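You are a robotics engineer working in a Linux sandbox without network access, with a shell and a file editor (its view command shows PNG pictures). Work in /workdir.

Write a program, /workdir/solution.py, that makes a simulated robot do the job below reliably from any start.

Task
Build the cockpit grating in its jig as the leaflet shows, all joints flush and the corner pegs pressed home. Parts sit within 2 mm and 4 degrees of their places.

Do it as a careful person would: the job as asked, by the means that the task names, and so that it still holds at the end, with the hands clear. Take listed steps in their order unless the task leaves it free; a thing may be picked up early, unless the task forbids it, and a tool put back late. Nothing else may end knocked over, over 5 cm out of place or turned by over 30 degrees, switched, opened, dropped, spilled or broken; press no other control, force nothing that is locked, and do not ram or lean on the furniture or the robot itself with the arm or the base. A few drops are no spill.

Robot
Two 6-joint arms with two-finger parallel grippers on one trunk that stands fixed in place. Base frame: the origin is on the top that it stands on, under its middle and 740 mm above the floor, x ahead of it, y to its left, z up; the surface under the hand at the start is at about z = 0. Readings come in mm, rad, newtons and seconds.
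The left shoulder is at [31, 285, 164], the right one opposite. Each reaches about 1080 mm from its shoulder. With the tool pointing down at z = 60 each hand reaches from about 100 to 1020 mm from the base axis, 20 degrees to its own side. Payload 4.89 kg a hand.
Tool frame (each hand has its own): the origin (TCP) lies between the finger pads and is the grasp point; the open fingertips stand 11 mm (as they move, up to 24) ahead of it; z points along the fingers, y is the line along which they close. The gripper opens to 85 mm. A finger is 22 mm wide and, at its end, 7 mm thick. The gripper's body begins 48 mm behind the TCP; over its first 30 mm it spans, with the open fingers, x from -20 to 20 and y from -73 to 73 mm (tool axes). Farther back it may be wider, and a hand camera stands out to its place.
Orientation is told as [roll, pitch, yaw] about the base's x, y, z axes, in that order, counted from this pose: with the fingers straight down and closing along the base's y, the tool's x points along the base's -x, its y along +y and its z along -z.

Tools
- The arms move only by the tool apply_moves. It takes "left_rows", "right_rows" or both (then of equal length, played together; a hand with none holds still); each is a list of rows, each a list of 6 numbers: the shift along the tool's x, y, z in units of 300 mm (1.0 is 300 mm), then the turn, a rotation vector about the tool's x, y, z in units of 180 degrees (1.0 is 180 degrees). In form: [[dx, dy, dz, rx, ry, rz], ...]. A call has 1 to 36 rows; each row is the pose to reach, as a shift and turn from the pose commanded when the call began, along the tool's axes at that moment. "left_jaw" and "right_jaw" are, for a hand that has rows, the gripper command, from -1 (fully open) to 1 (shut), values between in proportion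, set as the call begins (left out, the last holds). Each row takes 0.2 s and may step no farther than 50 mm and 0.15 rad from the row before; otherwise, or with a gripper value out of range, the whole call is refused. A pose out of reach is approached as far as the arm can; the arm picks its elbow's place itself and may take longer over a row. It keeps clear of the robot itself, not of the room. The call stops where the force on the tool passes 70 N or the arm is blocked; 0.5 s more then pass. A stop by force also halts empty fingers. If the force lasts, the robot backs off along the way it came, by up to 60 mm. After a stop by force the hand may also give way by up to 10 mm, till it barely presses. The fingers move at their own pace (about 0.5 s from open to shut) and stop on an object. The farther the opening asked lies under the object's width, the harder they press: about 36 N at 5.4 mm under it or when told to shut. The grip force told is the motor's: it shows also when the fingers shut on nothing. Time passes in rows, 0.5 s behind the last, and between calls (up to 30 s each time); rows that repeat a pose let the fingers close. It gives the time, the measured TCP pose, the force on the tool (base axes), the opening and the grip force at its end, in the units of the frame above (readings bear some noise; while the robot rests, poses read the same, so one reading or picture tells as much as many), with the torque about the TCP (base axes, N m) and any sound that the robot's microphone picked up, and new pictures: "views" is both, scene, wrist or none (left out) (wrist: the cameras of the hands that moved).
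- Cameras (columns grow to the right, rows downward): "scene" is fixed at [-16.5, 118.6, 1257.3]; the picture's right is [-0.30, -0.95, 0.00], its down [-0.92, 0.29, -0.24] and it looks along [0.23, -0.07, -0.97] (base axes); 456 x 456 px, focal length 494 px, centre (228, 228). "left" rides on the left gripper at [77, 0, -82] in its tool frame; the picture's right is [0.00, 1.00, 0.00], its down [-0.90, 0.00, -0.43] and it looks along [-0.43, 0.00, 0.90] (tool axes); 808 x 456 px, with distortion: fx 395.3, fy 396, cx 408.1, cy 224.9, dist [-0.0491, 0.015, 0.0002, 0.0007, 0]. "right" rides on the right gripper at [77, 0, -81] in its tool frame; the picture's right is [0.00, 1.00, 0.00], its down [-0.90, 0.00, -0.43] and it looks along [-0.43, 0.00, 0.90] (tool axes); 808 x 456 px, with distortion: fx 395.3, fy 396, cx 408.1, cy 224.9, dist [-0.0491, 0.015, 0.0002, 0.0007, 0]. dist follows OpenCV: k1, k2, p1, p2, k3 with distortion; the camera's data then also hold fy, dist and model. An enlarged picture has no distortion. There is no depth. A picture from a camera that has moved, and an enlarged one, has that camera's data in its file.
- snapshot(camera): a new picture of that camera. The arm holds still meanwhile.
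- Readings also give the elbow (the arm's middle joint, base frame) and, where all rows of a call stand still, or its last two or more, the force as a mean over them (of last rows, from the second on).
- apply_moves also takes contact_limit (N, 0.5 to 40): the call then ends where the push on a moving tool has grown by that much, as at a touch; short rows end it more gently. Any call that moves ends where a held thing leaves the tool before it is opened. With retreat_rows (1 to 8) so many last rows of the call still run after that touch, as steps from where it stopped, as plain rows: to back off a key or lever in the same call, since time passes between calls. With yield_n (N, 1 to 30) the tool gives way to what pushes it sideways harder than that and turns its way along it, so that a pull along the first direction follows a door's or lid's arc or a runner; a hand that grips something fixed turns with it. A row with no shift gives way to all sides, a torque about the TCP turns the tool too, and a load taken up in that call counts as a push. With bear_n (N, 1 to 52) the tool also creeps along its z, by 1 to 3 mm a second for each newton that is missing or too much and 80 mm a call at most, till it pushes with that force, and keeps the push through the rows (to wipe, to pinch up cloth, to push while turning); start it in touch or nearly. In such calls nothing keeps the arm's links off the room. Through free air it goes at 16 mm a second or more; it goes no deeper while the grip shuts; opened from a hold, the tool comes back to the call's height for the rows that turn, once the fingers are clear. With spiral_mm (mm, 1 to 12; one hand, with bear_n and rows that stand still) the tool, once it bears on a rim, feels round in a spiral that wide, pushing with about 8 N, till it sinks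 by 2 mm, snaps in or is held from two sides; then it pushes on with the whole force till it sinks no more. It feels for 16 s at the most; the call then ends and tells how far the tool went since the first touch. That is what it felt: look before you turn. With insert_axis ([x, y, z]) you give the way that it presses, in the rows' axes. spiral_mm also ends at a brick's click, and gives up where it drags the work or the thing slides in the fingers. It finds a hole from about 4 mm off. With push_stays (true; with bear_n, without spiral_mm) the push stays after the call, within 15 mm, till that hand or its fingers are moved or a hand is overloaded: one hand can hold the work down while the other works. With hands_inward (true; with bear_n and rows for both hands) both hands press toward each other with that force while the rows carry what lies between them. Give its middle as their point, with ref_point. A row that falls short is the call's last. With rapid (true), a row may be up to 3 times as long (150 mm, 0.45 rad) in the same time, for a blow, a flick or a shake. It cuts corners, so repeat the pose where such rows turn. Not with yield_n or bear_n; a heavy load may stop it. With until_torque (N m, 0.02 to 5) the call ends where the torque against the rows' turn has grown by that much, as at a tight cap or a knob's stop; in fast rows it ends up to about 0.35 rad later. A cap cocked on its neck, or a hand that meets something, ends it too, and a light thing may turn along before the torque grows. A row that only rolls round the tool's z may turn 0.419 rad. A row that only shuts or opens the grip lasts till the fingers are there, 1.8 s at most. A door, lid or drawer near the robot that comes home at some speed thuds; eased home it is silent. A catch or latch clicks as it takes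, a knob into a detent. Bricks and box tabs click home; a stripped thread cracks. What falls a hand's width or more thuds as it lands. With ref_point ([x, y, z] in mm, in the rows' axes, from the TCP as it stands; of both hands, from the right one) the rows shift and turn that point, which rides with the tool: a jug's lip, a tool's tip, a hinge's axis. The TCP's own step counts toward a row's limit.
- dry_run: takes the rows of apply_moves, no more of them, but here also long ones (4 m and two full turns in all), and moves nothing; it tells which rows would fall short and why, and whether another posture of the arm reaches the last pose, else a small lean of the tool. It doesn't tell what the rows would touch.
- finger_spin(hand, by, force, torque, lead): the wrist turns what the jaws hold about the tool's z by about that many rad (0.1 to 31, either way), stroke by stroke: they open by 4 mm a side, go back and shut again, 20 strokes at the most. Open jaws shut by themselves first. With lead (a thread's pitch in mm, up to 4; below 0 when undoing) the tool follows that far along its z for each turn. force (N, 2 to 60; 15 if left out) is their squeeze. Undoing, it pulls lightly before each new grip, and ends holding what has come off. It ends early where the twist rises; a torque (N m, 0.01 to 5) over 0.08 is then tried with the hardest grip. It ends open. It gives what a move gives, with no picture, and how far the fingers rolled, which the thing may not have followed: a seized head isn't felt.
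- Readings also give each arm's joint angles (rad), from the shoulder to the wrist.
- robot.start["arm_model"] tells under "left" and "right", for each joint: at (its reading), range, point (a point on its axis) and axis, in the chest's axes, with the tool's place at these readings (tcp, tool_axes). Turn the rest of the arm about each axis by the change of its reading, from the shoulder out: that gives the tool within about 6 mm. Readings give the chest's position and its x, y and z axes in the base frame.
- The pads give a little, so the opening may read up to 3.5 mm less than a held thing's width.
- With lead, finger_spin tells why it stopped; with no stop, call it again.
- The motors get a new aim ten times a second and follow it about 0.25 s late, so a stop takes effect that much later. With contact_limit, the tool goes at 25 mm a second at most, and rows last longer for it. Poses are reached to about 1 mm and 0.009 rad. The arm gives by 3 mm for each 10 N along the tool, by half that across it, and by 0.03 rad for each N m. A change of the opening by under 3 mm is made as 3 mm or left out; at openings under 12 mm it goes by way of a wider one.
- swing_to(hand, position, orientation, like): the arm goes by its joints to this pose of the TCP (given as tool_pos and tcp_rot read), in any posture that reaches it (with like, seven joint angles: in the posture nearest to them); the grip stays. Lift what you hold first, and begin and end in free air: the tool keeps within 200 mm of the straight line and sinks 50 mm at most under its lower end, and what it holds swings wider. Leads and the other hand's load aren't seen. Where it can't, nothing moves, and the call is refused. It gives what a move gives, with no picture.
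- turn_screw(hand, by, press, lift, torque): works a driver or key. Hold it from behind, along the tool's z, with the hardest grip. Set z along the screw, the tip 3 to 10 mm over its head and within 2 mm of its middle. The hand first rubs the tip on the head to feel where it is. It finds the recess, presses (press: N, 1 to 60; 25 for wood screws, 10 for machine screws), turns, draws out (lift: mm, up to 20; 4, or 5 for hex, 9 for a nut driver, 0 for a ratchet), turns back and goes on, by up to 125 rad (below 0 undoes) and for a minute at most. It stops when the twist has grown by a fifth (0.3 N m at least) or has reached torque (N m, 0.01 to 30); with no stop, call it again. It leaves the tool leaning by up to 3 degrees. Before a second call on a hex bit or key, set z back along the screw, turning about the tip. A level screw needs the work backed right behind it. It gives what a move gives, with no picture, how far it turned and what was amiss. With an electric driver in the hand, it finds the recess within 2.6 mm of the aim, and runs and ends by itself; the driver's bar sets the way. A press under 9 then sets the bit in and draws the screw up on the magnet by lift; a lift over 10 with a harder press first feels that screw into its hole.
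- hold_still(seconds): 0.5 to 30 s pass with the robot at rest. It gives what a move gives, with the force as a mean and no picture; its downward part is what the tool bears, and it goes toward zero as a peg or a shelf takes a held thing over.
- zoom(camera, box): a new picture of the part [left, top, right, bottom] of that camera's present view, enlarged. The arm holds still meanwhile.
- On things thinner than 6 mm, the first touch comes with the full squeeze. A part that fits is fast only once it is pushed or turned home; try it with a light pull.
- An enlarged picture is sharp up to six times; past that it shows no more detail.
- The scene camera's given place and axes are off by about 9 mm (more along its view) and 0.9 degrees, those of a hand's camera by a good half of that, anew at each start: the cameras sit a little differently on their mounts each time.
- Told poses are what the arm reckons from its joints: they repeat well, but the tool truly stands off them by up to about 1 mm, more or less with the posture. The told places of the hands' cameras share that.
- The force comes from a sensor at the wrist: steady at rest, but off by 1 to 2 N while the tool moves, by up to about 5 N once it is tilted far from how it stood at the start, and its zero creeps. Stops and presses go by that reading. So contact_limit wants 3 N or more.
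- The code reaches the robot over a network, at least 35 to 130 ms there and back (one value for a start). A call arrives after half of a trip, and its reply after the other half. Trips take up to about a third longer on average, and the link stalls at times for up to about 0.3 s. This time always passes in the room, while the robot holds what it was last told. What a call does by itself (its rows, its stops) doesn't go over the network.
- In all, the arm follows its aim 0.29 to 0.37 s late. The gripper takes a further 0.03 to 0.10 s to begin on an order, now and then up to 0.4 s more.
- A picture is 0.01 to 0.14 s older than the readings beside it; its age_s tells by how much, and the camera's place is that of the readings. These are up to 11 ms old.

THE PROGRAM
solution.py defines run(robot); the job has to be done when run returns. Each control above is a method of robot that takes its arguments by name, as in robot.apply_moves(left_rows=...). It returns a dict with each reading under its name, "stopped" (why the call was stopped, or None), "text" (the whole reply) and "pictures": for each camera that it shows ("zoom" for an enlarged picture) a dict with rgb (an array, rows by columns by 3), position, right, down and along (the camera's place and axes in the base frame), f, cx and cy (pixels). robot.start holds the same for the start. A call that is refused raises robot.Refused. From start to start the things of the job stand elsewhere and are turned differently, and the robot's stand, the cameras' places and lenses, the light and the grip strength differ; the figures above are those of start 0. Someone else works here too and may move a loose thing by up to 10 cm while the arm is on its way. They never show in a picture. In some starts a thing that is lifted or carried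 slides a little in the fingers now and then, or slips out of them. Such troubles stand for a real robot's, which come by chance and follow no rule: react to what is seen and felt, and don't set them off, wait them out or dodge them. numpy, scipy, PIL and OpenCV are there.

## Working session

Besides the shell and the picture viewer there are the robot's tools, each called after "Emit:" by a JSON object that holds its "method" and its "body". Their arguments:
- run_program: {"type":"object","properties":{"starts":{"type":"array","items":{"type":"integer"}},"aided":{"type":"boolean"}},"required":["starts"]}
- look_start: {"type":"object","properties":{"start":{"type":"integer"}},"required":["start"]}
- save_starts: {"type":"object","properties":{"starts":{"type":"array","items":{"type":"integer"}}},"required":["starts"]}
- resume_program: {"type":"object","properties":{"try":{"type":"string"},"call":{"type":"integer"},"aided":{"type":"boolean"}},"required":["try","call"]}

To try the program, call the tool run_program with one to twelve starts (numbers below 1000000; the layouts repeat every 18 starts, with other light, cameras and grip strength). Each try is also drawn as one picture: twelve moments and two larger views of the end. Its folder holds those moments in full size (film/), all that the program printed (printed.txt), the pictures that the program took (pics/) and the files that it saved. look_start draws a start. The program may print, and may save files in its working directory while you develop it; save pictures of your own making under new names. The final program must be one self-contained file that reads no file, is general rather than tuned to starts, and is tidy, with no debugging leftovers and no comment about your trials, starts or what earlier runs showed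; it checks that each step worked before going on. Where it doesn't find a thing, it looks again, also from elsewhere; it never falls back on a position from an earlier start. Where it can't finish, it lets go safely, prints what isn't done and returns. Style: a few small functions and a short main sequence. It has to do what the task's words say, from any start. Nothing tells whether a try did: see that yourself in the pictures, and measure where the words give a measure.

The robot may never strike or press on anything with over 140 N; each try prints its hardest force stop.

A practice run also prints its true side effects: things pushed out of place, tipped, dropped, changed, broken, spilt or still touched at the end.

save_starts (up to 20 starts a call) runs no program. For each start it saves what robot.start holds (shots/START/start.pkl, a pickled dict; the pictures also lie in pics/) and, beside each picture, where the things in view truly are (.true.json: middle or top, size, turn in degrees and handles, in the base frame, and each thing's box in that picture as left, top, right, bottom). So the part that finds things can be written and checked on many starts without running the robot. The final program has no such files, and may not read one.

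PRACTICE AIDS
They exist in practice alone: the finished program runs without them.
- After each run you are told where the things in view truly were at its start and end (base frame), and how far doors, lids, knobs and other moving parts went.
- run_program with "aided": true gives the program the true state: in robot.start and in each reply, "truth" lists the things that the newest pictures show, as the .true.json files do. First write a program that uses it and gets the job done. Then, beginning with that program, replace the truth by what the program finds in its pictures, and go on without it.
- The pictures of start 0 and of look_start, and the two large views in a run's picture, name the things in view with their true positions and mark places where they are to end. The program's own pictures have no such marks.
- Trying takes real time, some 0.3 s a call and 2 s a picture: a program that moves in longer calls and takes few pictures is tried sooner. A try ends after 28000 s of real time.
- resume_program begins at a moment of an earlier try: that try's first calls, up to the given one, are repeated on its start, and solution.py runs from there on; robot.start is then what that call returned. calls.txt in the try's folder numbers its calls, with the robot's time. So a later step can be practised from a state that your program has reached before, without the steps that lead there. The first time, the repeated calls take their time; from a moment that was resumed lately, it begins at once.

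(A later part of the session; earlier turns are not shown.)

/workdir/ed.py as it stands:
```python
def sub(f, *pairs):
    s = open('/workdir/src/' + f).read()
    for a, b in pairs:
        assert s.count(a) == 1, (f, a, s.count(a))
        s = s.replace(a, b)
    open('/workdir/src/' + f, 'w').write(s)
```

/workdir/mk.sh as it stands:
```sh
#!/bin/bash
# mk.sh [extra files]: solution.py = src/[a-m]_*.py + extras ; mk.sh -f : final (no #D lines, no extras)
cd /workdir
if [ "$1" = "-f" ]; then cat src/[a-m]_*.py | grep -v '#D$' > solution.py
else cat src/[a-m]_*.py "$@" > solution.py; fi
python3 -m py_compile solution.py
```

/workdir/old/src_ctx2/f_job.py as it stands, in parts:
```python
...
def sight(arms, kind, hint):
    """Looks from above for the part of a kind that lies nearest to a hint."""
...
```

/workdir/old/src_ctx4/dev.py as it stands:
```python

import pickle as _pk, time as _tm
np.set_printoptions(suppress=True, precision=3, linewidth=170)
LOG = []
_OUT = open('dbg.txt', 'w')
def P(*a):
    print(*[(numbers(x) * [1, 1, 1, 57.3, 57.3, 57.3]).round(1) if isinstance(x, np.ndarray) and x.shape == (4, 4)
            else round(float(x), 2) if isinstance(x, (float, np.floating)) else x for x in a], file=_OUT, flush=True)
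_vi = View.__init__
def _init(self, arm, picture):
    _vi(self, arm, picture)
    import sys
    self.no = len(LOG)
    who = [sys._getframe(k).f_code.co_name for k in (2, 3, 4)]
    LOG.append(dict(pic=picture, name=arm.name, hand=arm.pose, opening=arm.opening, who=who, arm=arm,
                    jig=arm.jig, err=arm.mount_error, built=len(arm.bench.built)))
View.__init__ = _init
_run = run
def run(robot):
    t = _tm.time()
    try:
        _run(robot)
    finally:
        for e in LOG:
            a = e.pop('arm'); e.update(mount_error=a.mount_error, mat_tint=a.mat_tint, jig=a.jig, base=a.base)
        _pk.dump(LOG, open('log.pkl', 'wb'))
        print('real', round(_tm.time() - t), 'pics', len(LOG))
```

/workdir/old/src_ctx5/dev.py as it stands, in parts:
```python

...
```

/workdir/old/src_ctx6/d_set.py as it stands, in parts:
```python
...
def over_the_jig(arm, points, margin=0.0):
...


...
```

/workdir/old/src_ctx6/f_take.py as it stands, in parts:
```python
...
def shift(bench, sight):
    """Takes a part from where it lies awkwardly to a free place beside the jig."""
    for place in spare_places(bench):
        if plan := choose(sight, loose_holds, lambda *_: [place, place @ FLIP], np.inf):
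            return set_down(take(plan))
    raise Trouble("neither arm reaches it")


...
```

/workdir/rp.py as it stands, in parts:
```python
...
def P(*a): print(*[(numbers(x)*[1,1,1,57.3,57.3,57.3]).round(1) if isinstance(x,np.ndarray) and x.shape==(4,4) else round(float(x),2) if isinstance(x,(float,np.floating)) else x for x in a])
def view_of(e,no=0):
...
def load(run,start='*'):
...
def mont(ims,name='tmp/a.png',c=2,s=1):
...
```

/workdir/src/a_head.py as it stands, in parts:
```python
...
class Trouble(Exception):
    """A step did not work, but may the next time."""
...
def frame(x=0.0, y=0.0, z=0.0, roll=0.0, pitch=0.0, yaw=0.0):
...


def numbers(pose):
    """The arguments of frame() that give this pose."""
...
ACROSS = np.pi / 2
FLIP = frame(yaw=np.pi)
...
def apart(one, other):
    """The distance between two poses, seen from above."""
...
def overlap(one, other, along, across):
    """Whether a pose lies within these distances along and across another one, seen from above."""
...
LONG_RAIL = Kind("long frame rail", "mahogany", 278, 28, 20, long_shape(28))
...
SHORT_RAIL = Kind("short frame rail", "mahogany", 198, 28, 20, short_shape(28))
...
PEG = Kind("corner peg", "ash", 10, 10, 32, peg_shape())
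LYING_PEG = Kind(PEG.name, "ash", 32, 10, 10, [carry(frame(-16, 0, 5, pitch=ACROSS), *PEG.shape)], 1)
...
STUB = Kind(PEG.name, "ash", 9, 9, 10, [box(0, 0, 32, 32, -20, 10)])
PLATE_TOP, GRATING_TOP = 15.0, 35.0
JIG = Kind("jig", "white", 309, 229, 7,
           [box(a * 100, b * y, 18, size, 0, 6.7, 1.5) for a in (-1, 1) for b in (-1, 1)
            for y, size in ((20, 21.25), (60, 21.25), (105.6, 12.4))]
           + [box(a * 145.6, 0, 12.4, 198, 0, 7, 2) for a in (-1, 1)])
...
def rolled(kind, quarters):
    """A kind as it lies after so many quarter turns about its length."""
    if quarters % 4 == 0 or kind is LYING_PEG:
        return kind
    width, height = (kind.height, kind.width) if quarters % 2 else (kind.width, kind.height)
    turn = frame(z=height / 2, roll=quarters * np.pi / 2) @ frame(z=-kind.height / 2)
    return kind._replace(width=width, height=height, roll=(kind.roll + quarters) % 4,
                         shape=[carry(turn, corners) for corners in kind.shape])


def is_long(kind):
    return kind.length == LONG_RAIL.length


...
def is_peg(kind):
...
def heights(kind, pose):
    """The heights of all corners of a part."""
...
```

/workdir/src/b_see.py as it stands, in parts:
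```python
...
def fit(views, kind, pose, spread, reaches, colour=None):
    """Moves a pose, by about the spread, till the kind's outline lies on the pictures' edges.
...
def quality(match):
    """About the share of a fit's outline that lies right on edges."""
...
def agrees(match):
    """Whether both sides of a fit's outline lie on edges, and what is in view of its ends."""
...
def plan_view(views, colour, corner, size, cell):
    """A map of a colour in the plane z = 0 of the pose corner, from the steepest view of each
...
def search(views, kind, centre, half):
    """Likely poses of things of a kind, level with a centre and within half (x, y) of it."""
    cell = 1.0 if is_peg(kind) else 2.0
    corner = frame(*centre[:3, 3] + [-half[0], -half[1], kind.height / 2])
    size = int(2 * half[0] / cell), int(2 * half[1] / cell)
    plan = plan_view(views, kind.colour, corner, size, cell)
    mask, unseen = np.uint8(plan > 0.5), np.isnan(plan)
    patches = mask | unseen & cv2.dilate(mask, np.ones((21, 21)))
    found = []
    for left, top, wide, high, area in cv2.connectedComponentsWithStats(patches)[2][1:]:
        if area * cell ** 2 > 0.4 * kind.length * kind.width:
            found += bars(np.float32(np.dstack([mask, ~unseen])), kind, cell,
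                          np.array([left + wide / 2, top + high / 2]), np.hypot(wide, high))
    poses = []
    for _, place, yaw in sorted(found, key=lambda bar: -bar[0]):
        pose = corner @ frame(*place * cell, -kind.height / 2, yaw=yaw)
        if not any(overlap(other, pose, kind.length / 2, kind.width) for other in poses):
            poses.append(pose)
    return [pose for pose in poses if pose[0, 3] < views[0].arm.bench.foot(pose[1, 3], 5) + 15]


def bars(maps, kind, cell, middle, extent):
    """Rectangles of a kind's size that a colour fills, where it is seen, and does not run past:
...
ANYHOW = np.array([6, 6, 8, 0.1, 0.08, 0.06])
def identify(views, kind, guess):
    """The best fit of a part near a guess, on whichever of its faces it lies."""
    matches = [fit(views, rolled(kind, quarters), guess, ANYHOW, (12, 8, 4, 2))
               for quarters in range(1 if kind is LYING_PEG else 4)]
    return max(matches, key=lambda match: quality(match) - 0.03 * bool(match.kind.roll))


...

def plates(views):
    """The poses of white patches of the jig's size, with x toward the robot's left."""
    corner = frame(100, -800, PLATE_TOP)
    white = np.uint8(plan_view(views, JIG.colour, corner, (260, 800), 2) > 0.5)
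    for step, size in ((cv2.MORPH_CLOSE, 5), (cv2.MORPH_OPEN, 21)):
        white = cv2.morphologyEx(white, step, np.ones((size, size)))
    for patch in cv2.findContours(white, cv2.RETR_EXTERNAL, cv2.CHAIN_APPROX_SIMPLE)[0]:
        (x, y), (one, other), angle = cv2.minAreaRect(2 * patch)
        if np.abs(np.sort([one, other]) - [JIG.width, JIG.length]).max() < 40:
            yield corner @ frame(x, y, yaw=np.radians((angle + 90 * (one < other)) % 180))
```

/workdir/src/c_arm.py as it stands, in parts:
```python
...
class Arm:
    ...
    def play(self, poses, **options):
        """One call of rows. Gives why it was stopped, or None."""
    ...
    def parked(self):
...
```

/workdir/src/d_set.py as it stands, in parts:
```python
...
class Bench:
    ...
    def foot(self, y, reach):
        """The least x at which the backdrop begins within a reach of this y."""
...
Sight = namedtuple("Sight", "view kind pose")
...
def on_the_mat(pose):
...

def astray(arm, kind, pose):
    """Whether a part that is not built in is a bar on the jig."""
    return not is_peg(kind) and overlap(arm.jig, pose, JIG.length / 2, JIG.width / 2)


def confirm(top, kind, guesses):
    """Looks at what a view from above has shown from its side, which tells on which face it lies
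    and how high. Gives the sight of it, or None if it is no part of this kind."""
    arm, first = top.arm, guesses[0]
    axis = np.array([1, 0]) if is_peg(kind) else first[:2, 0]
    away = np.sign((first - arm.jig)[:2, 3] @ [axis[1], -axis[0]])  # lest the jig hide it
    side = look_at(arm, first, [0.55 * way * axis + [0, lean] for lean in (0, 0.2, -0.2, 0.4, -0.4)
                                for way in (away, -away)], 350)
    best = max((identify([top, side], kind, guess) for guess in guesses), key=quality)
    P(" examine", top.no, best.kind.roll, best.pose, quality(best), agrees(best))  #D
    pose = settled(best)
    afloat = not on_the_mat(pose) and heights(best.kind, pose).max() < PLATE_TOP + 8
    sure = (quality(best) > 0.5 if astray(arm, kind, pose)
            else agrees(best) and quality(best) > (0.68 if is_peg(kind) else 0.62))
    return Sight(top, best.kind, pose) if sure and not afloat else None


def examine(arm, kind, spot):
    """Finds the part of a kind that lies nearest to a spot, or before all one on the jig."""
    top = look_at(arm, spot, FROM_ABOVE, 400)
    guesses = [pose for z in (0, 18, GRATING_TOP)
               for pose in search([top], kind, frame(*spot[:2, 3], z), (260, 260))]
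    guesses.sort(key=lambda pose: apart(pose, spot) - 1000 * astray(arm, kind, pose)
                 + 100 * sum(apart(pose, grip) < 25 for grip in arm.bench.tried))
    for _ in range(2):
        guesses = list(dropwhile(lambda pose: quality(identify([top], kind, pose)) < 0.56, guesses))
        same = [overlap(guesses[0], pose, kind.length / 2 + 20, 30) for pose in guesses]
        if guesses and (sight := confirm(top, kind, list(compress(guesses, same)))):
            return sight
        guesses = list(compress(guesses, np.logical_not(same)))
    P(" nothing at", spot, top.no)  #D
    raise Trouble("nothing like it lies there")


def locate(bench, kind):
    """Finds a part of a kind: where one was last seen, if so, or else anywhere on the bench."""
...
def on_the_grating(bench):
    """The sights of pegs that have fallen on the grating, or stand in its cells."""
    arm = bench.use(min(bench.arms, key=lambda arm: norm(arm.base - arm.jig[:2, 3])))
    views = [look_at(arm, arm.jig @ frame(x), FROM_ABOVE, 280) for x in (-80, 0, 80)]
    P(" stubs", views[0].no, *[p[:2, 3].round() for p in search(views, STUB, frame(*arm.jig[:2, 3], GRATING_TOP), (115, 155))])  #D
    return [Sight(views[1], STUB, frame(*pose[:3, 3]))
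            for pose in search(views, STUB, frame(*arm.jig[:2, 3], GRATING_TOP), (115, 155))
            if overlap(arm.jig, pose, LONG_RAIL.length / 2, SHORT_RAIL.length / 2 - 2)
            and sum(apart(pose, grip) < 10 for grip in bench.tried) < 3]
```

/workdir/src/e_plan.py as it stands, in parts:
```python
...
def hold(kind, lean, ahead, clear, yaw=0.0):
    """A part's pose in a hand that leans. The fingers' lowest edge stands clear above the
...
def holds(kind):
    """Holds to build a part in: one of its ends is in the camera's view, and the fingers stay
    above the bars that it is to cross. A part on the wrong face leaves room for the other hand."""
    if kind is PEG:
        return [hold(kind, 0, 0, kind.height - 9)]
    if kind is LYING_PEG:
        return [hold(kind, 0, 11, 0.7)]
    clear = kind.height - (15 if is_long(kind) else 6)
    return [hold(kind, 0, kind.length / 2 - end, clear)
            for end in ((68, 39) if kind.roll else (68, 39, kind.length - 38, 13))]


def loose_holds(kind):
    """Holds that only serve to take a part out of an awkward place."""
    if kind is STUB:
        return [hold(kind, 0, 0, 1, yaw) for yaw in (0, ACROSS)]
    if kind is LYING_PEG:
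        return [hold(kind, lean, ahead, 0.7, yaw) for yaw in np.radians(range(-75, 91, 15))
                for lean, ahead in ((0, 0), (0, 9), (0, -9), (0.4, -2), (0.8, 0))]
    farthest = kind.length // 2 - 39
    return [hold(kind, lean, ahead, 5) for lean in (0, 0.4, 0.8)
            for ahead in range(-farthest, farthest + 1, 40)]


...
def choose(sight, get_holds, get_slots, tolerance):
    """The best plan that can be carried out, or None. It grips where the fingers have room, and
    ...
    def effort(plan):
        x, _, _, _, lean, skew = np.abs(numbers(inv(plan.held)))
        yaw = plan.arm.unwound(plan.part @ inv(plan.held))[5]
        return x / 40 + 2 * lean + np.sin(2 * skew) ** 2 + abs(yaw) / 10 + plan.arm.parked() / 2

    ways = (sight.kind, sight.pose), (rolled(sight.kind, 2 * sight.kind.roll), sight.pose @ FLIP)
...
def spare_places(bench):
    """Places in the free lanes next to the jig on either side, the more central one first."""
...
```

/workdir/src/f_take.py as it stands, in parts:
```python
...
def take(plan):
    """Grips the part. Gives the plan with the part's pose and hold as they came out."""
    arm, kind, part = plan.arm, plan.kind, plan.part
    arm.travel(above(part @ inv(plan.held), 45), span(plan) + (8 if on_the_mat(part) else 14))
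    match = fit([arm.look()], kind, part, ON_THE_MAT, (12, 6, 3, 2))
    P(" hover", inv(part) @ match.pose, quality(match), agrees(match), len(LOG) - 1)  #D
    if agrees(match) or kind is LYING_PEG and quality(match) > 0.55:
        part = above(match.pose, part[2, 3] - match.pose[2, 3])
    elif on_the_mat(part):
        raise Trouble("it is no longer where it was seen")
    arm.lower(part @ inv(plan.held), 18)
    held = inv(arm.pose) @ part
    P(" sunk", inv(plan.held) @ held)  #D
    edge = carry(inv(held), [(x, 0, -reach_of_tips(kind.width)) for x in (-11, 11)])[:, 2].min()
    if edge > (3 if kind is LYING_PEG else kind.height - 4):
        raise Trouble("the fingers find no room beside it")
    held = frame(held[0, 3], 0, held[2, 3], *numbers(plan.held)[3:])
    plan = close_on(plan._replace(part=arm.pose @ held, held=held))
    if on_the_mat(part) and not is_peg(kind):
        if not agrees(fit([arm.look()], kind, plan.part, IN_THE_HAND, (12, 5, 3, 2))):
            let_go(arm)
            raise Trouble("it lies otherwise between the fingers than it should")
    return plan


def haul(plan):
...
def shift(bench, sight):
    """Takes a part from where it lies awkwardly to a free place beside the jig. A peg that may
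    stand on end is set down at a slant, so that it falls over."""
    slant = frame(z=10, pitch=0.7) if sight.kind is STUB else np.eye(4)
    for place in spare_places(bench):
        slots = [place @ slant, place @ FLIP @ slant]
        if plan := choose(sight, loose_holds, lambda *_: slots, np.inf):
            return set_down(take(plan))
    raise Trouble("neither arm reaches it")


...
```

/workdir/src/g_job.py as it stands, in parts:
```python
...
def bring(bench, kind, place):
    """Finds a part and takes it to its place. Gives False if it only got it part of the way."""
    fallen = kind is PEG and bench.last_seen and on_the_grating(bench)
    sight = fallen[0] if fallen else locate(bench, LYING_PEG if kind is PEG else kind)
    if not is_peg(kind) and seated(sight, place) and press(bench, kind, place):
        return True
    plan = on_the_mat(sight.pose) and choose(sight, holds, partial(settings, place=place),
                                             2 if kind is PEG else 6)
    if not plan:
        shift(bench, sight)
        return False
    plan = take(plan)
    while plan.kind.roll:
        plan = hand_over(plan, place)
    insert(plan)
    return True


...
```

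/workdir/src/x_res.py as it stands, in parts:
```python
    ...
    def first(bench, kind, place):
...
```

```bash
cd /workdir
python3 - <<'E'
from ed import sub
sub('src/a_head.py',
('''    if quarters % 4 == 0 or kind is LYING_PEG:
        return kind''','''    if quarters % 4 == 0 or is_peg(kind):
        return kind'''),
('''def is_long(kind):''','''def postures(kind):
    """The ways in which a part of a kind may rest."""
    return [LYING_PEG, PEG] if is_peg(kind) else [rolled(kind, quarters) for quarters in range(4)]


def is_long(kind):'''))
sub('src/b_see.py',
('''    matches = [fit(views, rolled(kind, quarters), guess, ANYHOW, (12, 8, 4, 2))
               for quarters in range(1 if kind is LYING_PEG else 4)]
''','''    matches = [fit(views, posture, guess, ANYHOW, (12, 8, 4, 2)) for posture in postures(kind)]
'''),
('''    found = []
    for left, top, wide, high, area in cv2.connectedComponentsWithStats(patches)[2][1:]:
        if area * cell ** 2 > 0.4 * kind.length * kind.width:
            found += bars(np.float32(np.dstack([mask, ~unseen])), kind, cell,
                          np.array([left + wide / 2, top + high / 2]), np.hypot(wide, high))
''','''    found = []
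    for left, top, wide, high, area in cv2.connectedComponentsWithStats(patches)[2][1:]:
        if area * cell ** 2 > 0.4 * kind.length * kind.width:
            found += bars(np.float32(np.dstack([mask, ~unseen])), kind, cell,
                          np.array([left + wide / 2, top + high / 2]), np.hypot(wide, high))
'''))
E
for s in 303 305 318; do echo == $s; awk '/^corner/{f=1} f' runs/053_start$s/dbg.txt | grep -E "hints|nothing at" | cut -c1-130 | head -12; done
```

```text
== 303
 hints corner peg [ 528. -137.] [556. -13.] [ 548. -323.] [ 558. -221.] [677. 478.] [ 727. -433.]
 nothing at [395.4  -0.2  15.1   0.    0.   90. ] 117
 nothing at [395.4  -0.2  15.1   0.    0.   90. ] 120
 hints corner peg [ 548. -322.] [ 558. -221.] [555. -13.] [390. 105.] [ 492. -369.] [ 492. -209.]
 hints corner peg [412. 207.] [ 357. -324.] [ 558. -221.] [370. 260.] [677. 478.] [ 726. -435.]
 nothing at [310.4 106.8  54.7   0.3  -0.1  -0.1] 230
 nothing at [310.4 106.8  54.7   0.3  -0.1  -0.1] 231
 hints corner peg [ 358. -325.] [ 559. -222.] [680. 491.] [ 710. -404.] [453. -26.] [ 727. -541.]
 nothing at [332.  -54.6  35.    0.1   0.   -0.3] 254
 hints corner peg [404. 212.] [677. 488.] [ 726. -409.] [690. 658.] [642.  -2.] [ 706. -640.]
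 hints corner peg [679. 490.] [ 392. -220.] [39.  3.] [ 710. -404.] [ 491. -210.] [  99. -360.]
 nothing at [ 392.4 -219.9    0.     0.     0.   -70. ] 367
== 305
 hints corner peg [ 542. -365.] [ 560. -512.] [ 263. -204.] [ 658. -375.] [ 78. 734.] [ 147. -545.]
 hints corner peg [423.  60.] [408. 108.] [ 660. -375.] [ 558. -510.] [677. 333.] [684. 515.]
 nothing at [331.4 -92.9  35.    0.    0.   -0.1] 291
 nothing at [331.4 -92.9  35.    0.    0.   -0.1] 292
 hints corner peg [423.  58.] [ 560. -512.] [ 659. -376.] [ 80. 735.] [ 490. -358.] [ 492. -518.]
 nothing at [ 395.3 -150.2   15.     0.     0.    89.9] 396
 nothing at [ 395.3 -150.2   15.     0.     0.    89.9] 398
 hints corner peg [ 559. -509.] [ 659. -373.] [677. 331.] [ 492. -519.] [411. -85.] [ 706. -789.]
 hints corner peg [ 659. -373.] [677. 331.] [ 492. -519.] [411. -85.] [ 706. -789.]
 hints corner peg [397. 103.] [ 80. 736.] [ 490. -358.] [ 492. -518.] [ 710. -554.] [ 64. 616.]
 nothing at [397. 103.   0.   0.   0.   0.] 509
 nothing at [397. 103.   0.   0.   0.   0.] 510
== 318
 hints corner peg [ 208. -443.] [484. -65.] [483. 114.] [728. 534.] [467. -10.] [ 206. -381.]
 hints corner peg [339. 269.] [481. 113.] [485. -66.] [451.   6.] [638. 703.] [726. 533.]
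 nothing at [339. 269.   0.   0.   0.   0.] 186
 nothing at [339. 269.   0.   0.   0.   0.] 187
 hints corner peg [484. -64.] [713. 544.] [639. 709.] [ 439. -158.] [40. -6.] [651. 723.]
 hints corner peg [711. 533.] [626. 522.] [ 650. -370.] [ 439. -158.] [ 656. -351.] [640. 695.]
 nothing at [ 651.9 -584.9    0.     0.     0.     5.4] 301
 hints corner peg [638. 708.] [723. 536.] [624. 536.] [622. 480.] [450.   7.] [40. -4.]
 nothing at [450.4   6.9   0.    0.    0.  -80. ] 306
 nothing at [450.4   6.9   0.    0.    0.  -80. ] 307
 nothing at [ 40.   -4.5   0.    0.    0.  -90. ] 308
 nothing at [ 40.   -4.5   0.    0.    0.  -90. ] 309Traceback (most recent call last):
  File "<stdin>", line 2, in <module>
  File "/workdir/ed.py", line 2, in sub
    s = open('/workdir/src/' + f).read()
        ~~~~^^^^^^^^^^^^^^^^^^^^^
FileNotFoundError: [Errno 2] No such file or directory: '/workdir/src/src/a_head.py'
```

```bash
cd /workdir && cat > tmp/t1.py <<'E'
from rp import *
V=load(53,303)
ims=[V[i].rgb for i in (716,717,752,753,771,772)]
mont(ims,c=2)
E
python3 tmp/t1.py 2>&1 | tail -3 || (cp tmp/t1.py t1.py; python3 t1.py)
```

```text
(no output)
```

```bash
cd /workdir && cat ed.py; ls -la tmp/a.png tmp/rp.py 2>&1; python3 - <<'E'
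from ed import sub
sub('a_head.py',
('''    if quarters % 4 == 0 or kind is LYING_PEG:
        return kind''','''    if quarters % 4 == 0 or is_peg(kind):
        return kind'''),
('''def is_long(kind):''','''def postures(kind):
    """The ways in which a part of a kind may rest."""
    return [LYING_PEG, PEG] if is_peg(kind) else [rolled(kind, quarters) for quarters in range(4)]


def is_long(kind):'''))
sub('b_see.py',
('''    matches = [fit(views, rolled(kind, quarters), guess, ANYHOW, (12, 8, 4, 2))
               for quarters in range(1 if kind is LYING_PEG else 4)]
''','''    matches = [fit(views, posture, guess, ANYHOW, (12, 8, 4, 2)) for posture in postures(kind)]
'''))
E
```

```text
def sub(f, *pairs):
    s = open('/workdir/src/' + f).read()
    for a, b in pairs:
        assert s.count(a) == 1, (f, a, s.count(a))
        s = s.replace(a, b)
    open('/workdir/src/' + f, 'w').write(s)
ls: cannot access 'tmp/rp.py': No such file or directory
-rw-r--r-- 1 agent agent 2659935 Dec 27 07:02 tmp/a.png
```

View /workdir/tmp/a.png

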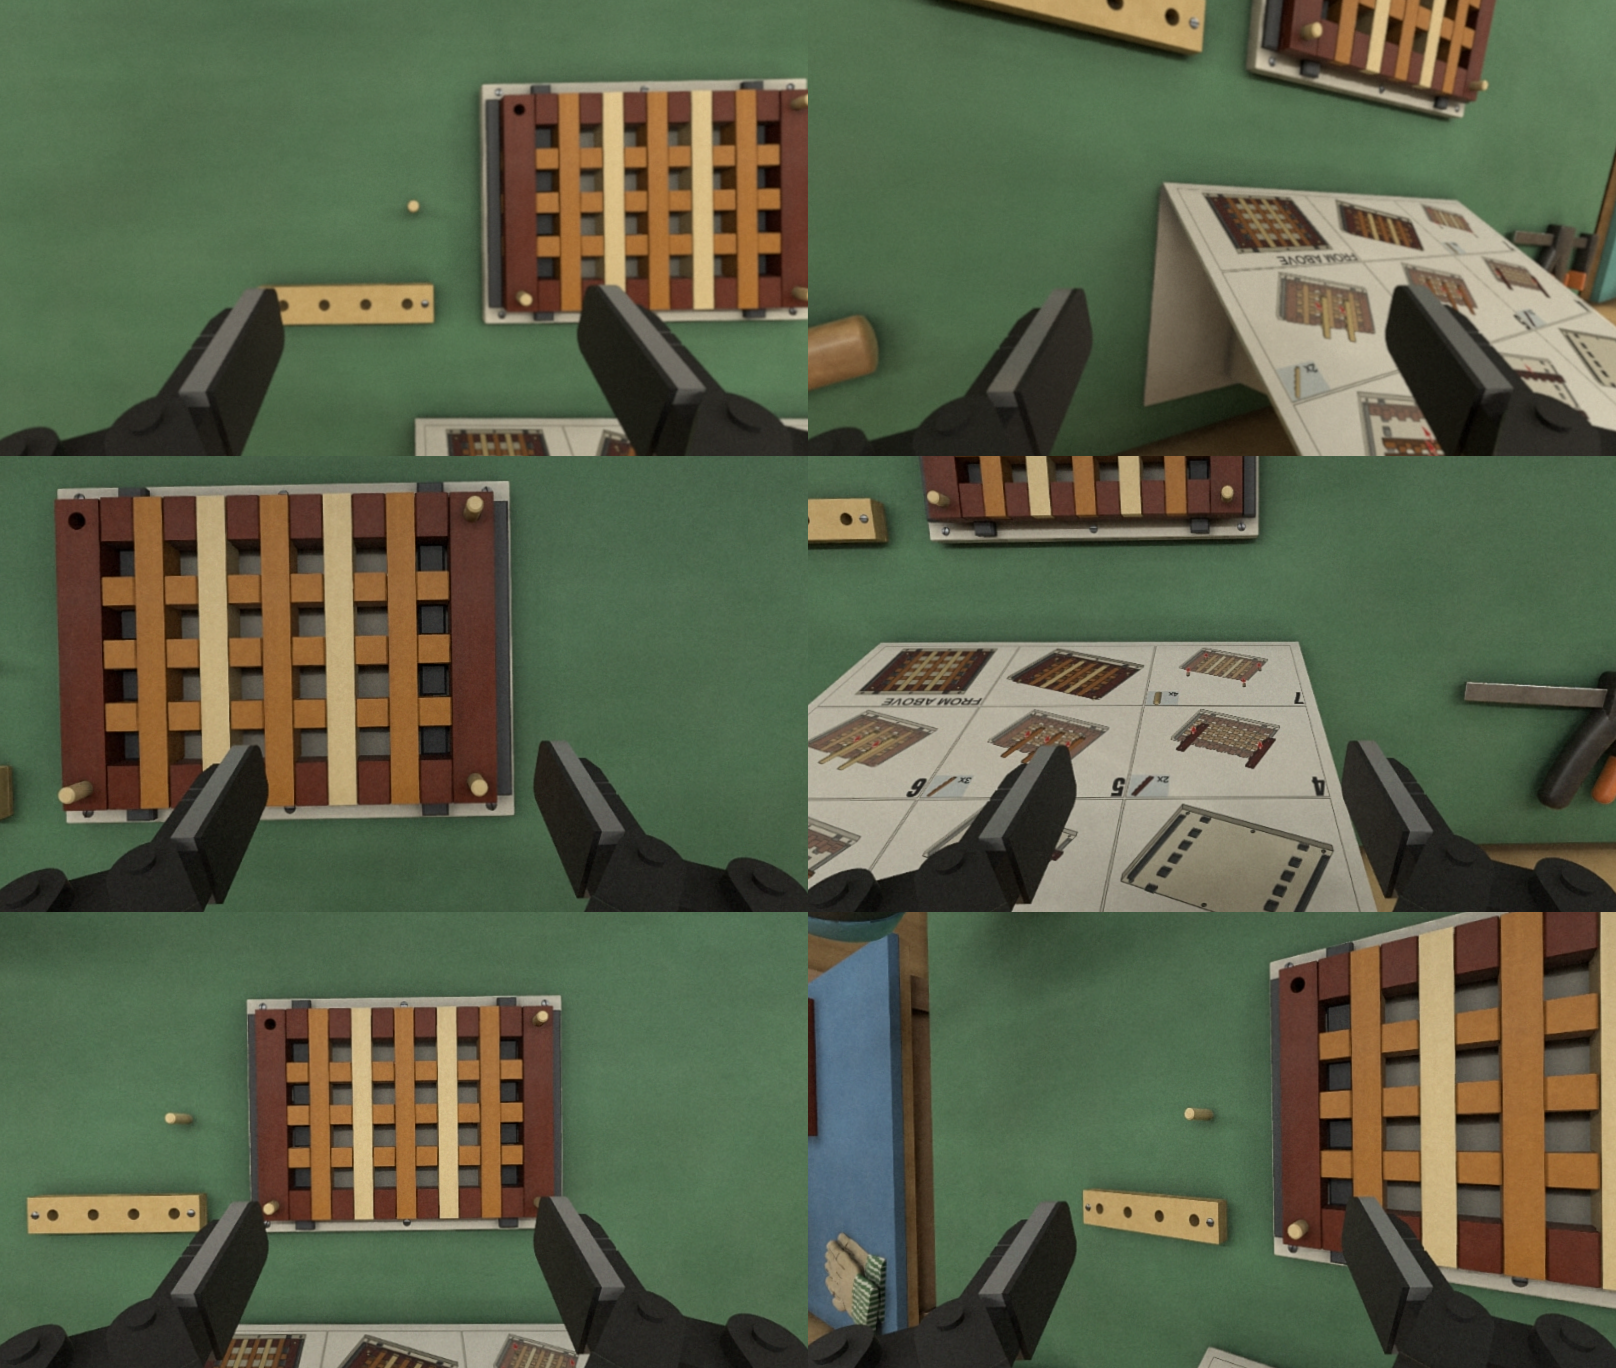

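```bash
cd /workdir && cat > t1.py <<'E'
from rp import *
import time
V=load(53,303)
for i,spot in ((716,(393,-220)),(718,(393,-220)),(771,(395,0)),(714,(677,490)),(720,(492,-369)),(724,(30,345))):
    v=V[i]
    for k in (LYING_PEG,PEG):
        t=time.time()
        G=[g for z in (0,18,35) for g in search([v],k,frame(*spot,z),(260,260))]
        t1=time.time()-t
        M=[identify([v],k,g) for g in G]
        print(i,k.length,len(G),round(t1,1),round(time.time()-t,1),[(tuple(m.pose[:3,3].round().astype(int).tolist()),m.kind.length,round(float(quality(m)),2),len(m.errors)) for m in sorted(M,key=quality,reverse=True)[:5] if quality(m)>0.4])
v,s=V[771],V[772]
for g in (frame(393,-220),frame(397,-226,0),frame(390,-215,18)):
    for k in (LYING_PEG,PEG):
        m=fit([v,s],k,g,ANYHOW,(12,8,4,2)); P(k.length,m.pose,quality(m),agrees(m),len(m.errors))
E
python3 t1.py
```

```text
716 32 15 0.3 0.7 [((397, -222, 19), 10, 0.68, 11), ((639, -129, -1), 32, 0.67, 13), ((620, -138, 34), 32, 0.67, 14), ((629, -133, 17), 32, 0.67, 14), ((397, -223, 0), 10, 0.66, 10)]
716 10 30 0.3 1.1 [((398, -223, 35), 10, 0.69, 11), ((398, -223, 19), 10, 0.68, 11), ((397, -222, 1), 10, 0.66, 10), ((627, -132, 2), 10, 0.65, 14), ((619, -159, 15), 10, 0.63, 14)]
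718 32 17 0.2 0.6 [((639, -130, -2), 32, 0.71, 18), ((639, -156, -2), 32, 0.71, 18), ((395, -223, 1), 10, 0.66, 10), ((630, -159, 16), 32, 0.66, 17), ((630, -134, 16), 32, 0.64, 17)]
718 10 28 0.3 1.0 [((630, -156, -6), 10, 0.69, 16), ((610, -139, 32), 10, 0.69, 17), ((398, -222, 35), 10, 0.69, 11), ((619, -135, 14), 10, 0.69, 17), ((618, -160, 17), 10, 0.68, 17)]
771 32 33 0.4 1.1 [((397, -206, 32), 10, 0.79, 20), ((397, -215, 15), 10, 0.78, 19), ((396, -226, -4), 10, 0.78, 19), ((620, -134, 33), 32, 0.7, 19), ((638, -147, -2), 32, 0.7, 18)]
771 10 62 0.5 1.9 [((398, -203, 36), 10, 0.79, 20), ((397, -207, 30), 10, 0.79, 20), ((397, -215, 16), 10, 0.78, 19), ((396, -225, -3), 10, 0.78, 19), ((626, -143, 1), 10, 0.68, 19)]
714 32 89 0.6 3.1 [((672, 590, 37), 32, 0.64, 26), ((674, 616, 38), 32, 0.64, 26), ((799, 751, -6), 32, 0.62, 20), ((682, 599, 2), 32, 0.61, 24), ((768, 727, 29), 32, 0.61, 22)]
714 10 204 1.0 7.3 [((751, 495, -1), 10, 0.67, 14), ((726, 669, 3), 32, 0.62, 22), ((743, 494, 16), 10, 0.62, 14), ((676, 589, 22), 32, 0.6, 25), ((711, 510, 34), 10, 0.56, 14)]
720 32 16 0.2 0.6 [((401, -227, 14), 10, 0.78, 19), ((406, -233, 30), 10, 0.78, 19), ((396, -220, -4), 10, 0.77, 18), ((701, -398, 14), 32, 0.53, 25), ((694, -397, 30), 32, 0.5, 27)]
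720 10 31 0.2 1.0 [((408, -236, 37), 10, 0.79, 20), ((403, -229, 21), 10, 0.78, 19), ((402, -228, 18), 10, 0.78, 19), ((398, -223, 4), 10, 0.78, 19), ((407, -234, 34), 10, 0.78, 19)]
724 32 15 0.5 0.9 [((206, 424, 17), 10, 0.42, 16)]
724 10 41 0.6 1.5 [((198, 410, 35), 10, 0.6, 19), ((202, 432, 25), 32, 0.53, 25), ((210, 415, 4), 10, 0.52, 18), ((195, 428, 41), 32, 0.51, 26), ((198, 411, 39), 10, 0.51, 21)]
32 [ 385.7 -221.     0.9    0.     0.6    1.1] 0.16 False 50
10 [ 396.4 -223.2   -0.    -0.3    0.1   -0. ] 0.87 True 39
32 [ 406.5 -231.7    5.1    0.4    1.    -0. ] 0.09 False 50
10 [ 396.3 -224.2   -1.7   -0.1    0.2   -0. ] 0.87 True 39
32 [ 385.7 -220.9   24.6    0.3   -1.1   -0.4] 0.18 False 54
10 [ 396.8 -219.3    6.3   -0.6    0.1   -0.1] 0.85 True 40
```

```bash
cd /workdir && python3 - <<'E'
from ed import sub
sub('b_see.py',
('''    """Likely poses of things of a kind, level with a centre and within half (x, y) of it."""
    cell = 1.0''','''    """Likely poses of things of a kind, level with a centre and within half (x, y) of it."""
    poses = []
    for posture in postures(kind) if is_peg(kind) else [kind]:
        for pose in footprints(views, posture, centre, half):
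            if not any(overlap(other, pose, kind.length / 2, kind.width) for other in poses):
                poses.append(pose)
    return [pose for pose in poses if pose[0, 3] < views[0].arm.bench.foot(pose[1, 3], 5) + 15]


def footprints(views, kind, centre, half):
    """The poses at which a kind's colour fills its footprint, the best first."""
    cell = 1.0'''),
('''    poses = []
    for _, place, yaw in sorted(found, key=lambda bar: -bar[0]):
        pose = corner @ frame(*place * cell, -kind.height / 2, yaw=yaw)
        if not any(overlap(other, pose, kind.length / 2, kind.width) for other in poses):
            poses.append(pose)
    return [pose for pose in poses if pose[0, 3] < views[0].arm.bench.foot(pose[1, 3], 5) + 15]
''','''    return [corner @ frame(*place * cell, -kind.height / 2, yaw=yaw)
            for _, place, yaw in sorted(found, key=lambda bar: -bar[0])]
'''))
sub('d_set.py',
('''def astray(arm, kind, pose):
    """Whether a part that is not built in is a bar on the jig."""
    return not is_peg(kind) and overlap(arm.jig, pose, JIG.length / 2, JIG.width / 2)
''','''def over_the_jig(arm, pose):
    return overlap(arm.jig, pose, JIG.length / 2, JIG.width / 2)


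def astray(arm, kind, pose):
    """Whether a part that is not built in is a bar on the jig."""
    return not is_peg(kind) and over_the_jig(arm, pose)
'''),
('''    afloat = not on_the_mat(pose) and heights(best.kind, pose).max() < PLATE_TOP + 8
''','''    afloat = not on_the_mat(pose) and (heights(best.kind, pose).max() < PLATE_TOP + 8
                                       or is_peg(kind) and not over_the_jig(arm, pose))
'''),
('''    guesses = [pose for z in (0, 18, GRATING_TOP)
''','''    guesses = [pose for z in ([0] if is_peg(kind) else [0, 18, GRATING_TOP])
'''),
('''    P(" stubs", views[0].no, *[p[:2, 3].round() for p in search(views, STUB, frame(*arm.jig[:2, 3], GRATING_TOP), (115, 155))])  #D
    return [Sight(views[1], STUB, frame(*pose[:3, 3]))
            for pose in search(views, STUB, frame(*arm.jig[:2, 3], GRATING_TOP), (115, 155))
            if overlap(arm.jig, pose, LONG_RAIL.length / 2, SHORT_RAIL.length / 2 - 2)
            and sum(apart(pose, grip) < 10 for grip in bench.tried) < 3]
''','''    size = LONG_RAIL.length, SHORT_RAIL.length
    corner = arm.jig @ frame(-size[0] / 2, -size[1] / 2, LONG_RAIL.height + STUB.height / 2)
    ash = cv2.morphologyEx(np.nan_to_num(plan_view(views, STUB.colour, corner, size, 1)),
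                           cv2.MORPH_OPEN, cv2.getStructuringElement(cv2.MORPH_ELLIPSE, (5, 5)))
    count, patches = cv2.connectedComponents(np.uint8(ash > 0.55))
    for patch in (patches == label for label in range(1, count)):
        pose = corner @ frame(z=-STUB.height / 2) @ rectangle(np.argwhere(patch)[:, ::-1])[0]
        if ash[patch].max() > 0.72 and sum(apart(pose, grip) < 10 for grip in bench.tried) < 3:
            P(" stub", views[0].no, pose, patch.sum(), ash[patch].max())  #D
            return Sight(views[1], STUB, pose)
    return None
'''),
('''    """The sights of pegs that have fallen on the grating, or stand in its cells."""''',
 '''    """The sight of a peg that has fallen on the grating or into one of its cells, or None."""'''))
sub('b_see.py',
('''def plates(views):''','''def rectangle(points):
    """The pose, with x along it, and the size of the least rectangle round these points."""
    (x, y), (one, other), angle = cv2.minAreaRect(np.float32(points))
    return frame(x, y, yaw=np.radians((angle + 90 * (one < other)) % 180)), np.sort([one, other])


def plates(views):'''),
('''        (x, y), (one, other), angle = cv2.minAreaRect(2 * patch)
        if np.abs(np.sort([one, other]) - [JIG.width, JIG.length]).max() < 40:
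            yield corner @ frame(x, y, yaw=np.radians((angle + 90 * (one < other)) % 180))
''','''        pose, size = rectangle(2 * patch)
        if np.abs(size - [JIG.width, JIG.length]).max() < 40:
            yield corner @ pose
'''))
sub('e_plan.py',
('''    if kind is PEG:
        return [hold(kind, 0, 0, kind.height - 9)]
''','''    if kind is PEG or kind is STUB:
        return [hold(kind, 0, 0, kind.height - 9, yaw) for yaw in (0, ACROSS)]
'''),
('''    if kind is STUB:
        return [hold(kind, 0, 0, 1, yaw) for yaw in (0, ACROSS)]
''','''    if kind is PEG or kind is STUB:
        return holds(kind)
'''),
('''        return x / 40 + 2 * lean + np.sin(2 * skew) ** 2 + abs(yaw) / 10 + plan.arm.parked() / 2
''','''        return (x / 40 + 2 * lean + np.sin(2 * skew) ** 2 + skew / 2 + abs(yaw) / 10
                + plan.arm.parked() / 2)
'''))
sub('f_take.py',
('''    """Takes a part from where it lies awkwardly to a free place beside the jig. A peg that may
    stand on end is set down at a slant, so that it falls over."""
    slant = frame(z=10, pitch=0.7) if sight.kind is STUB else np.eye(4)
    for place in spare_places(bench):
        slots = [place @ slant, place @ FLIP @ slant]
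        if plan := choose(sight, loose_holds, lambda *_: slots, np.inf):
''','''    """Takes a part from where it lies awkwardly to a free place beside the jig."""
    for place in spare_places(bench):
        if plan := choose(sight, loose_holds, lambda *_: [place, place @ FLIP], np.inf):
'''),
('''    if agrees(match) or kind is LYING_PEG and quality(match) > 0.55:''',
 '''    if kind is not STUB and (agrees(match) or is_peg(kind) and quality(match) > 0.55):'''))
sub('g_job.py',
('''    sight = fallen[0] if fallen else locate(''','''    sight = fallen or locate('''))
E
cat > t1.py <<'E'
from rp import *
import types
for s in (303,304,305,310,318,319):
    D=pickle.load(open(f'tmp/stub{s}.pkl','rb'))
    for no,E in D.items():
        views=[view_of(e,no) for e in E]
        arm=views[0].arm; arm.name='x'
        bench=types.SimpleNamespace(arms=[arm],use=lambda a:a,tried=[])
        it=iter(views)
        globals()['look_at']=lambda *a: next(it)
        import rp; rp.look_at=lambda *a: next(it)
        print(s,end=' '); r=rp.on_the_grating(bench)
        if r is None: print(no,'-')
E
python3 t1.py | awk '{printf "%s%s", $0, ($3=="-"?"; ":"\n")}' | cut -c1-200
```

```text
303  stub 88 [397.9  85.8  35.1   0.    0.  180. ] 103 0.93
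303 100 -; 303 107 -; 303 114 -; 303  stub 126 [474.9 -76.2  35.1   0.    0.  180. ] 168 0.94
303 138 -; 303 145 -; 303 157 -; 303 169 -; 303 181 -; 303 196 -; 303  stub 208 [455.9 -16.2  35.1   0.    0.  135. ] 165 0.94
303 220 -; 303  stub 227 [300.4 109.8  35.1   0.    0.   90. ] 69 0.92
303  stub 239 [299.9 108.3  35.1   0.    0.   90. ] 62 0.9
303  stub 251 [299.9 108.3  35.1   0.    0.   90. ] 62 0.92
303  stub 261 [433.4 118.8  35.1   0.    0.   90. ] 149 0.94
303  stub 273 [299.9 108.3  35.1   0.    0.   90. ] 62 0.92
303  stub 280 [332.4 -57.2  35.1   0.    0.  180. ] 89 0.92
303  stub 292 [299.9 107.8  35.1   0.    0.   90. ] 58 0.93
303  stub 306 [299.9 108.3  35.1   0.    0.   90. ] 62 0.92
303  stub 320 [391.4  61.8  35.1   0.    0.   90. ] 243 0.92
303 332 -; 303  stub 339 [386.9   7.8  35.1   0.    0.  180. ] 104 0.9
303 351 -; 303 357 -; 303 402 -; 303 420 -; 303 465 -; 303 528 -; 303 540 -; 303 583 -; 303 622 -; 303 670 -; 303 693 -; 303 707 -; 303 750 -; 303 765 -; 303 774 -; 304  stub 80 [339.8  18.4  34.9   0
304 92 -; 304 104 -; 304  stub 111 [324.3  -3.5  34.9   0.    0.  179.9] 114 0.9
304 123 -; 304 135 -; 304 147 -; 304 159 -; 304 171 -; 304 183 -; 304 195 -; 304 207 -; 304  stub 221 [ 334.9  -60.8   34.9    0.     0.  -108.6] 130 0.89
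304 233 -; 304 245 -; 304 257 -; 304 269 -; 304 281 -; 304 293 -; 304 305 -; 304 317 -; 304 329 -; 304 341 -; 304  stub 348 [ 344.   131.3   34.9    0.     0.  -131.8] 271 0.93
304 360 -; 304 372 -; 304 384 -; 304  stub 396 [390.6 -78.7  34.9   0.    0.  179.9] 104 0.91
304 408 -; 304 420 -; 304 432 -; 304 444 -; 304  stub 451 [394.7  84.9  34.9   0.    0.  116.4] 108 0.9
304 463 -; 304 475 -; 304 487 -; 304 499 -; 304 511 -; 304 523 -; 304 535 -; 304 547 -; 304 559 -; 304 571 -; 304 583 -; 304 632 -; 304 644 -; 305  stub 87 [ 389.1 -123.1   34.9    0.     0.   179.9] 
305 99 -; 305 111 -; 305 123 -; 305 135 -; 305 147 -; 305 159 -; 305 171 -; 305 183 -; 305 195 -; 305 207 -; 305 221 -; 305  stub 228 [334.2 -46.5  34.9   0.    0.  179.9] 116 0.86
305 240 -; 305 252 -; 305 264 -; 305 276 -; 305 288 -; 305  stub 297 [ 330.4 -245.    34.9    0.     0.   179.9] 330 0.85
305 309 -; 305 321 -; 305 333 -; 305 345 -; 305 357 -; 305 369 -; 305 381 -; 305 393 -; 305  stub 410 [ 341.4 -254.    34.9    0.     0.    89.9] 139 0.93
305 422 -; 305  stub 429 [ 314.4 -151.6   34.9    0.     0.   170.5] 279 0.84
305 441 -; 305 453 -; 305 465 -; 305 477 -; 305 489 -; 305 501 -; 310  stub 91 [ 391.1 -266.7   34.8    0.     0.    89.9] 140 0.86
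310 103 -; 310 115 -; 310 127 -; 310 139 -; 310 151 -; 310 163 -; 310 175 -; 310  stub 182 [ 384.2  -53.    34.8    0.     0.  -153.5] 187 0.95
310 194 -; 310  stub 206 [ 357.2  -23.5   34.8    0.     0.  -116.6] 121 0.81
310 218 -; 310 230 -; 310 242 -; 310 254 -; 310 266 -; 310 278 -; 310 290 -; 310 302 -; 310 314 -; 310  stub 324 [ 484.2 -166.3   34.8    0.     0.   179.9] 198 0.96
310 336 -; 310 348 -; 310 362 -; 310  stub 374 [372.4 -84.3  34.8   0.    0.  174.8] 150 0.8
310 386 -; 310 398 -; 310 405 -; 310 417 -; 310 429 -; 310 441 -; 310 455 -; 310 467 -; 310 479 -; 310 491 -; 310 503 -; 310 515 -; 310 527 -; 310 539 -; 310 551 -; 310  stub 558 [313.4 -47.5  34.8   
310 570 -; 310 582 -; 310 594 -; 318 102 -; 318  stub 109 [291.   68.4  35.    0.    0.  101.3] 209 0.9
318 121 -; 318 133 -; 318 147 -; 318  stub 154 [ 434.2   32.2   35.     0.     0.  -129.9] 302 0.98
318  stub 166 [402.5  71.1  35.    0.    0.  116.5] 195 0.84
318 178 -; 318  stub 192 [387.  -19.1  35.    0.    0.   99.4] 316 0.93
318  stub 204 [389.6 -31.   35.    0.    0.  104. ] 322 0.97
318 216 -; 318  stub 223 [426.7  72.2  35.    0.    0.  180. ] 159 0.96
318 235 -; 318  stub 247 [ 324.9   67.1   35.     0.     0.  -114.8] 158 0.96
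318 259 -; 318  stub 266 [349.1 -13.3  35.    0.    0.  180. ] 105 0.97
318 278 -; 318 298 -; 319  stub 93 [ 456.5   34.8   35.1    0.     0.  -153.6] 183 0.96
319 105 -; 319  stub 112 [321.6 137.9  35.1   0.    0.  179.9] 118 0.89
319 124 -; 319 135 -; 319  stub 142 [420.6 131.1  35.1   0.    0.  179.9] 100 0.93
319 154 -; 319  stub 161 [483.7 -35.   35.1   0.    0.  179.9] 194 0.96
319 173 -; 319  stub 185 [435.7 -36.9  35.1   0.    0.  179.9] 124 0.89
319 197 -; 319  stub 204 [341.2 145.8  35.1   0.    0.  179.9] 250 0.92
319 216 -; 319 228 -; 319  stub 235 [384.9  37.7  35.1   0.    0.  179.9] 121 0.88
319 247 -; 
```

```bash
cd /workdir && cat > t1.py <<'E'
from rp import *
ims=[]
for s,no in ((303,107),(303,145),(303,157),(304,632)):
    D=pickle.load(open(f'tmp/stub{s}.pkl','rb'))
    views=[view_of(e,no) for e in D[no]]
    arm=views[0].arm
    corner=arm.jig@frame(-139,-99,25)
    a=plan_view(views,'ash',corner,(278,198),1)
    im=np.dstack([np.nan_to_num(a)*255]*3); im[np.isnan(a)]=(0,0,120)
    ims+=[views[0].rgb[20:420,200:760],cv2.resize(im[::-1,::-1][::-1,::-1][::-1,::-1][::-1],None,fx=2,fy=2)]
mont(ims,c=4,s=0.8)
E
python3 t1.py
```

```text
(no output)
```

View /workdir/tmp/a.png

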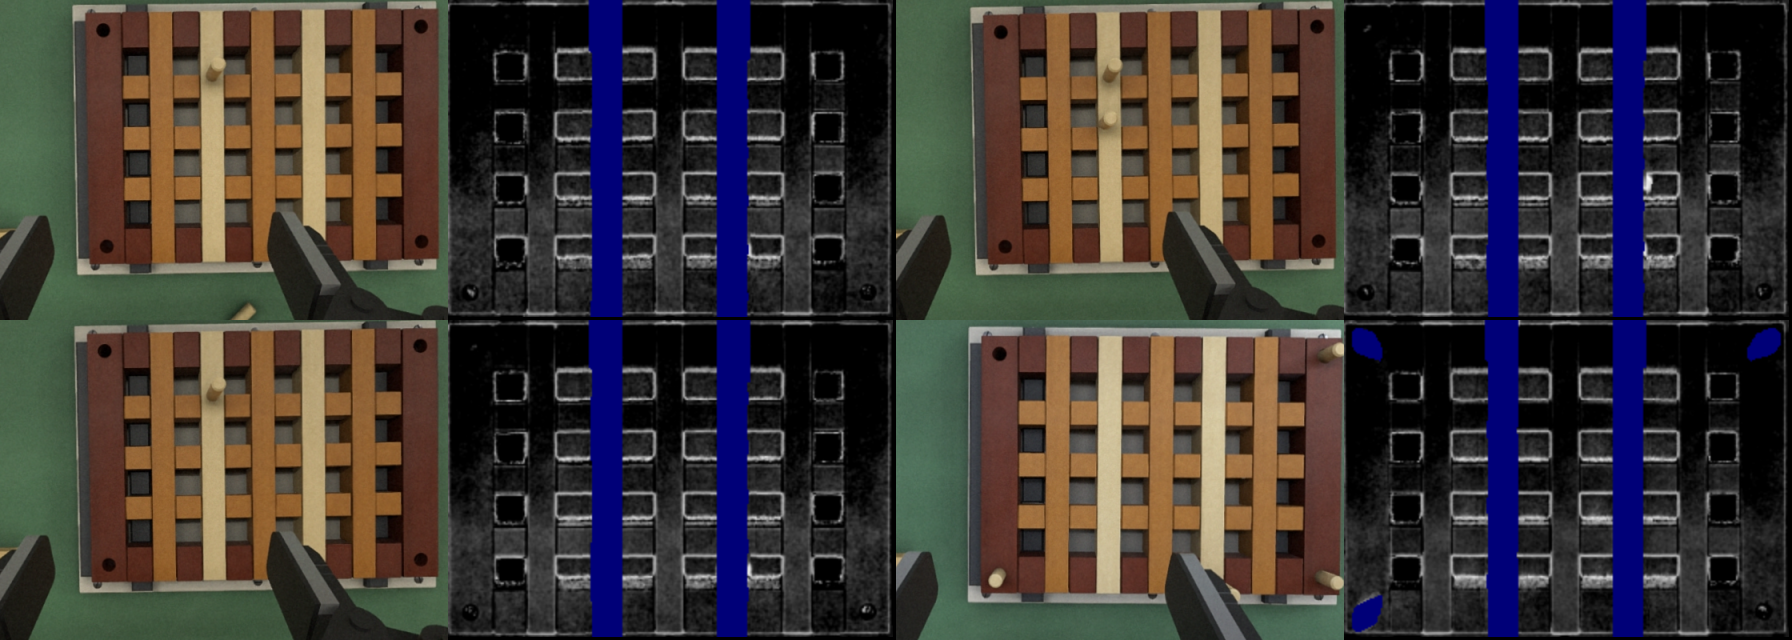

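```bash
cd /workdir && cat > tmp/x.py <<'E'

insert0, COUNT, RNG = insert, [0], np.random.default_rng()
def insert(plan):
    if plan.kind is not PEG: return insert0(plan)
    COUNT[0] += 1
    if COUNT[0] % 2 == 0: return insert0(plan)
    arm = plan.arm
    if COUNT[0] == 7:
        P("STAND")
        raise Trouble("test put back")
    x, y = RNG.uniform(-1, 1, 2) * [190, 125]
    goal = arm.jig @ frame(x, y, 2)
    haul(plan._replace(slot=frame(*goal[:3, 3], yaw=numbers(plan.slot)[5])))
    P("DROP", round(x), round(y), goal[:2, 3].round())
    d = RNG.uniform(0, 6.3)
    d = 20 * np.array([np.cos(d), np.sin(d)])
    arm.play([arm.aim @ frame(*k * d) for k in (1, 2, 3)], **{arm.name + "_jaw": 0.3})
    arm.opening = 0
    raise Trouble("test drop")
E
./mk.sh tmp/x.py src/dev.py
```

```text
(no output)
```

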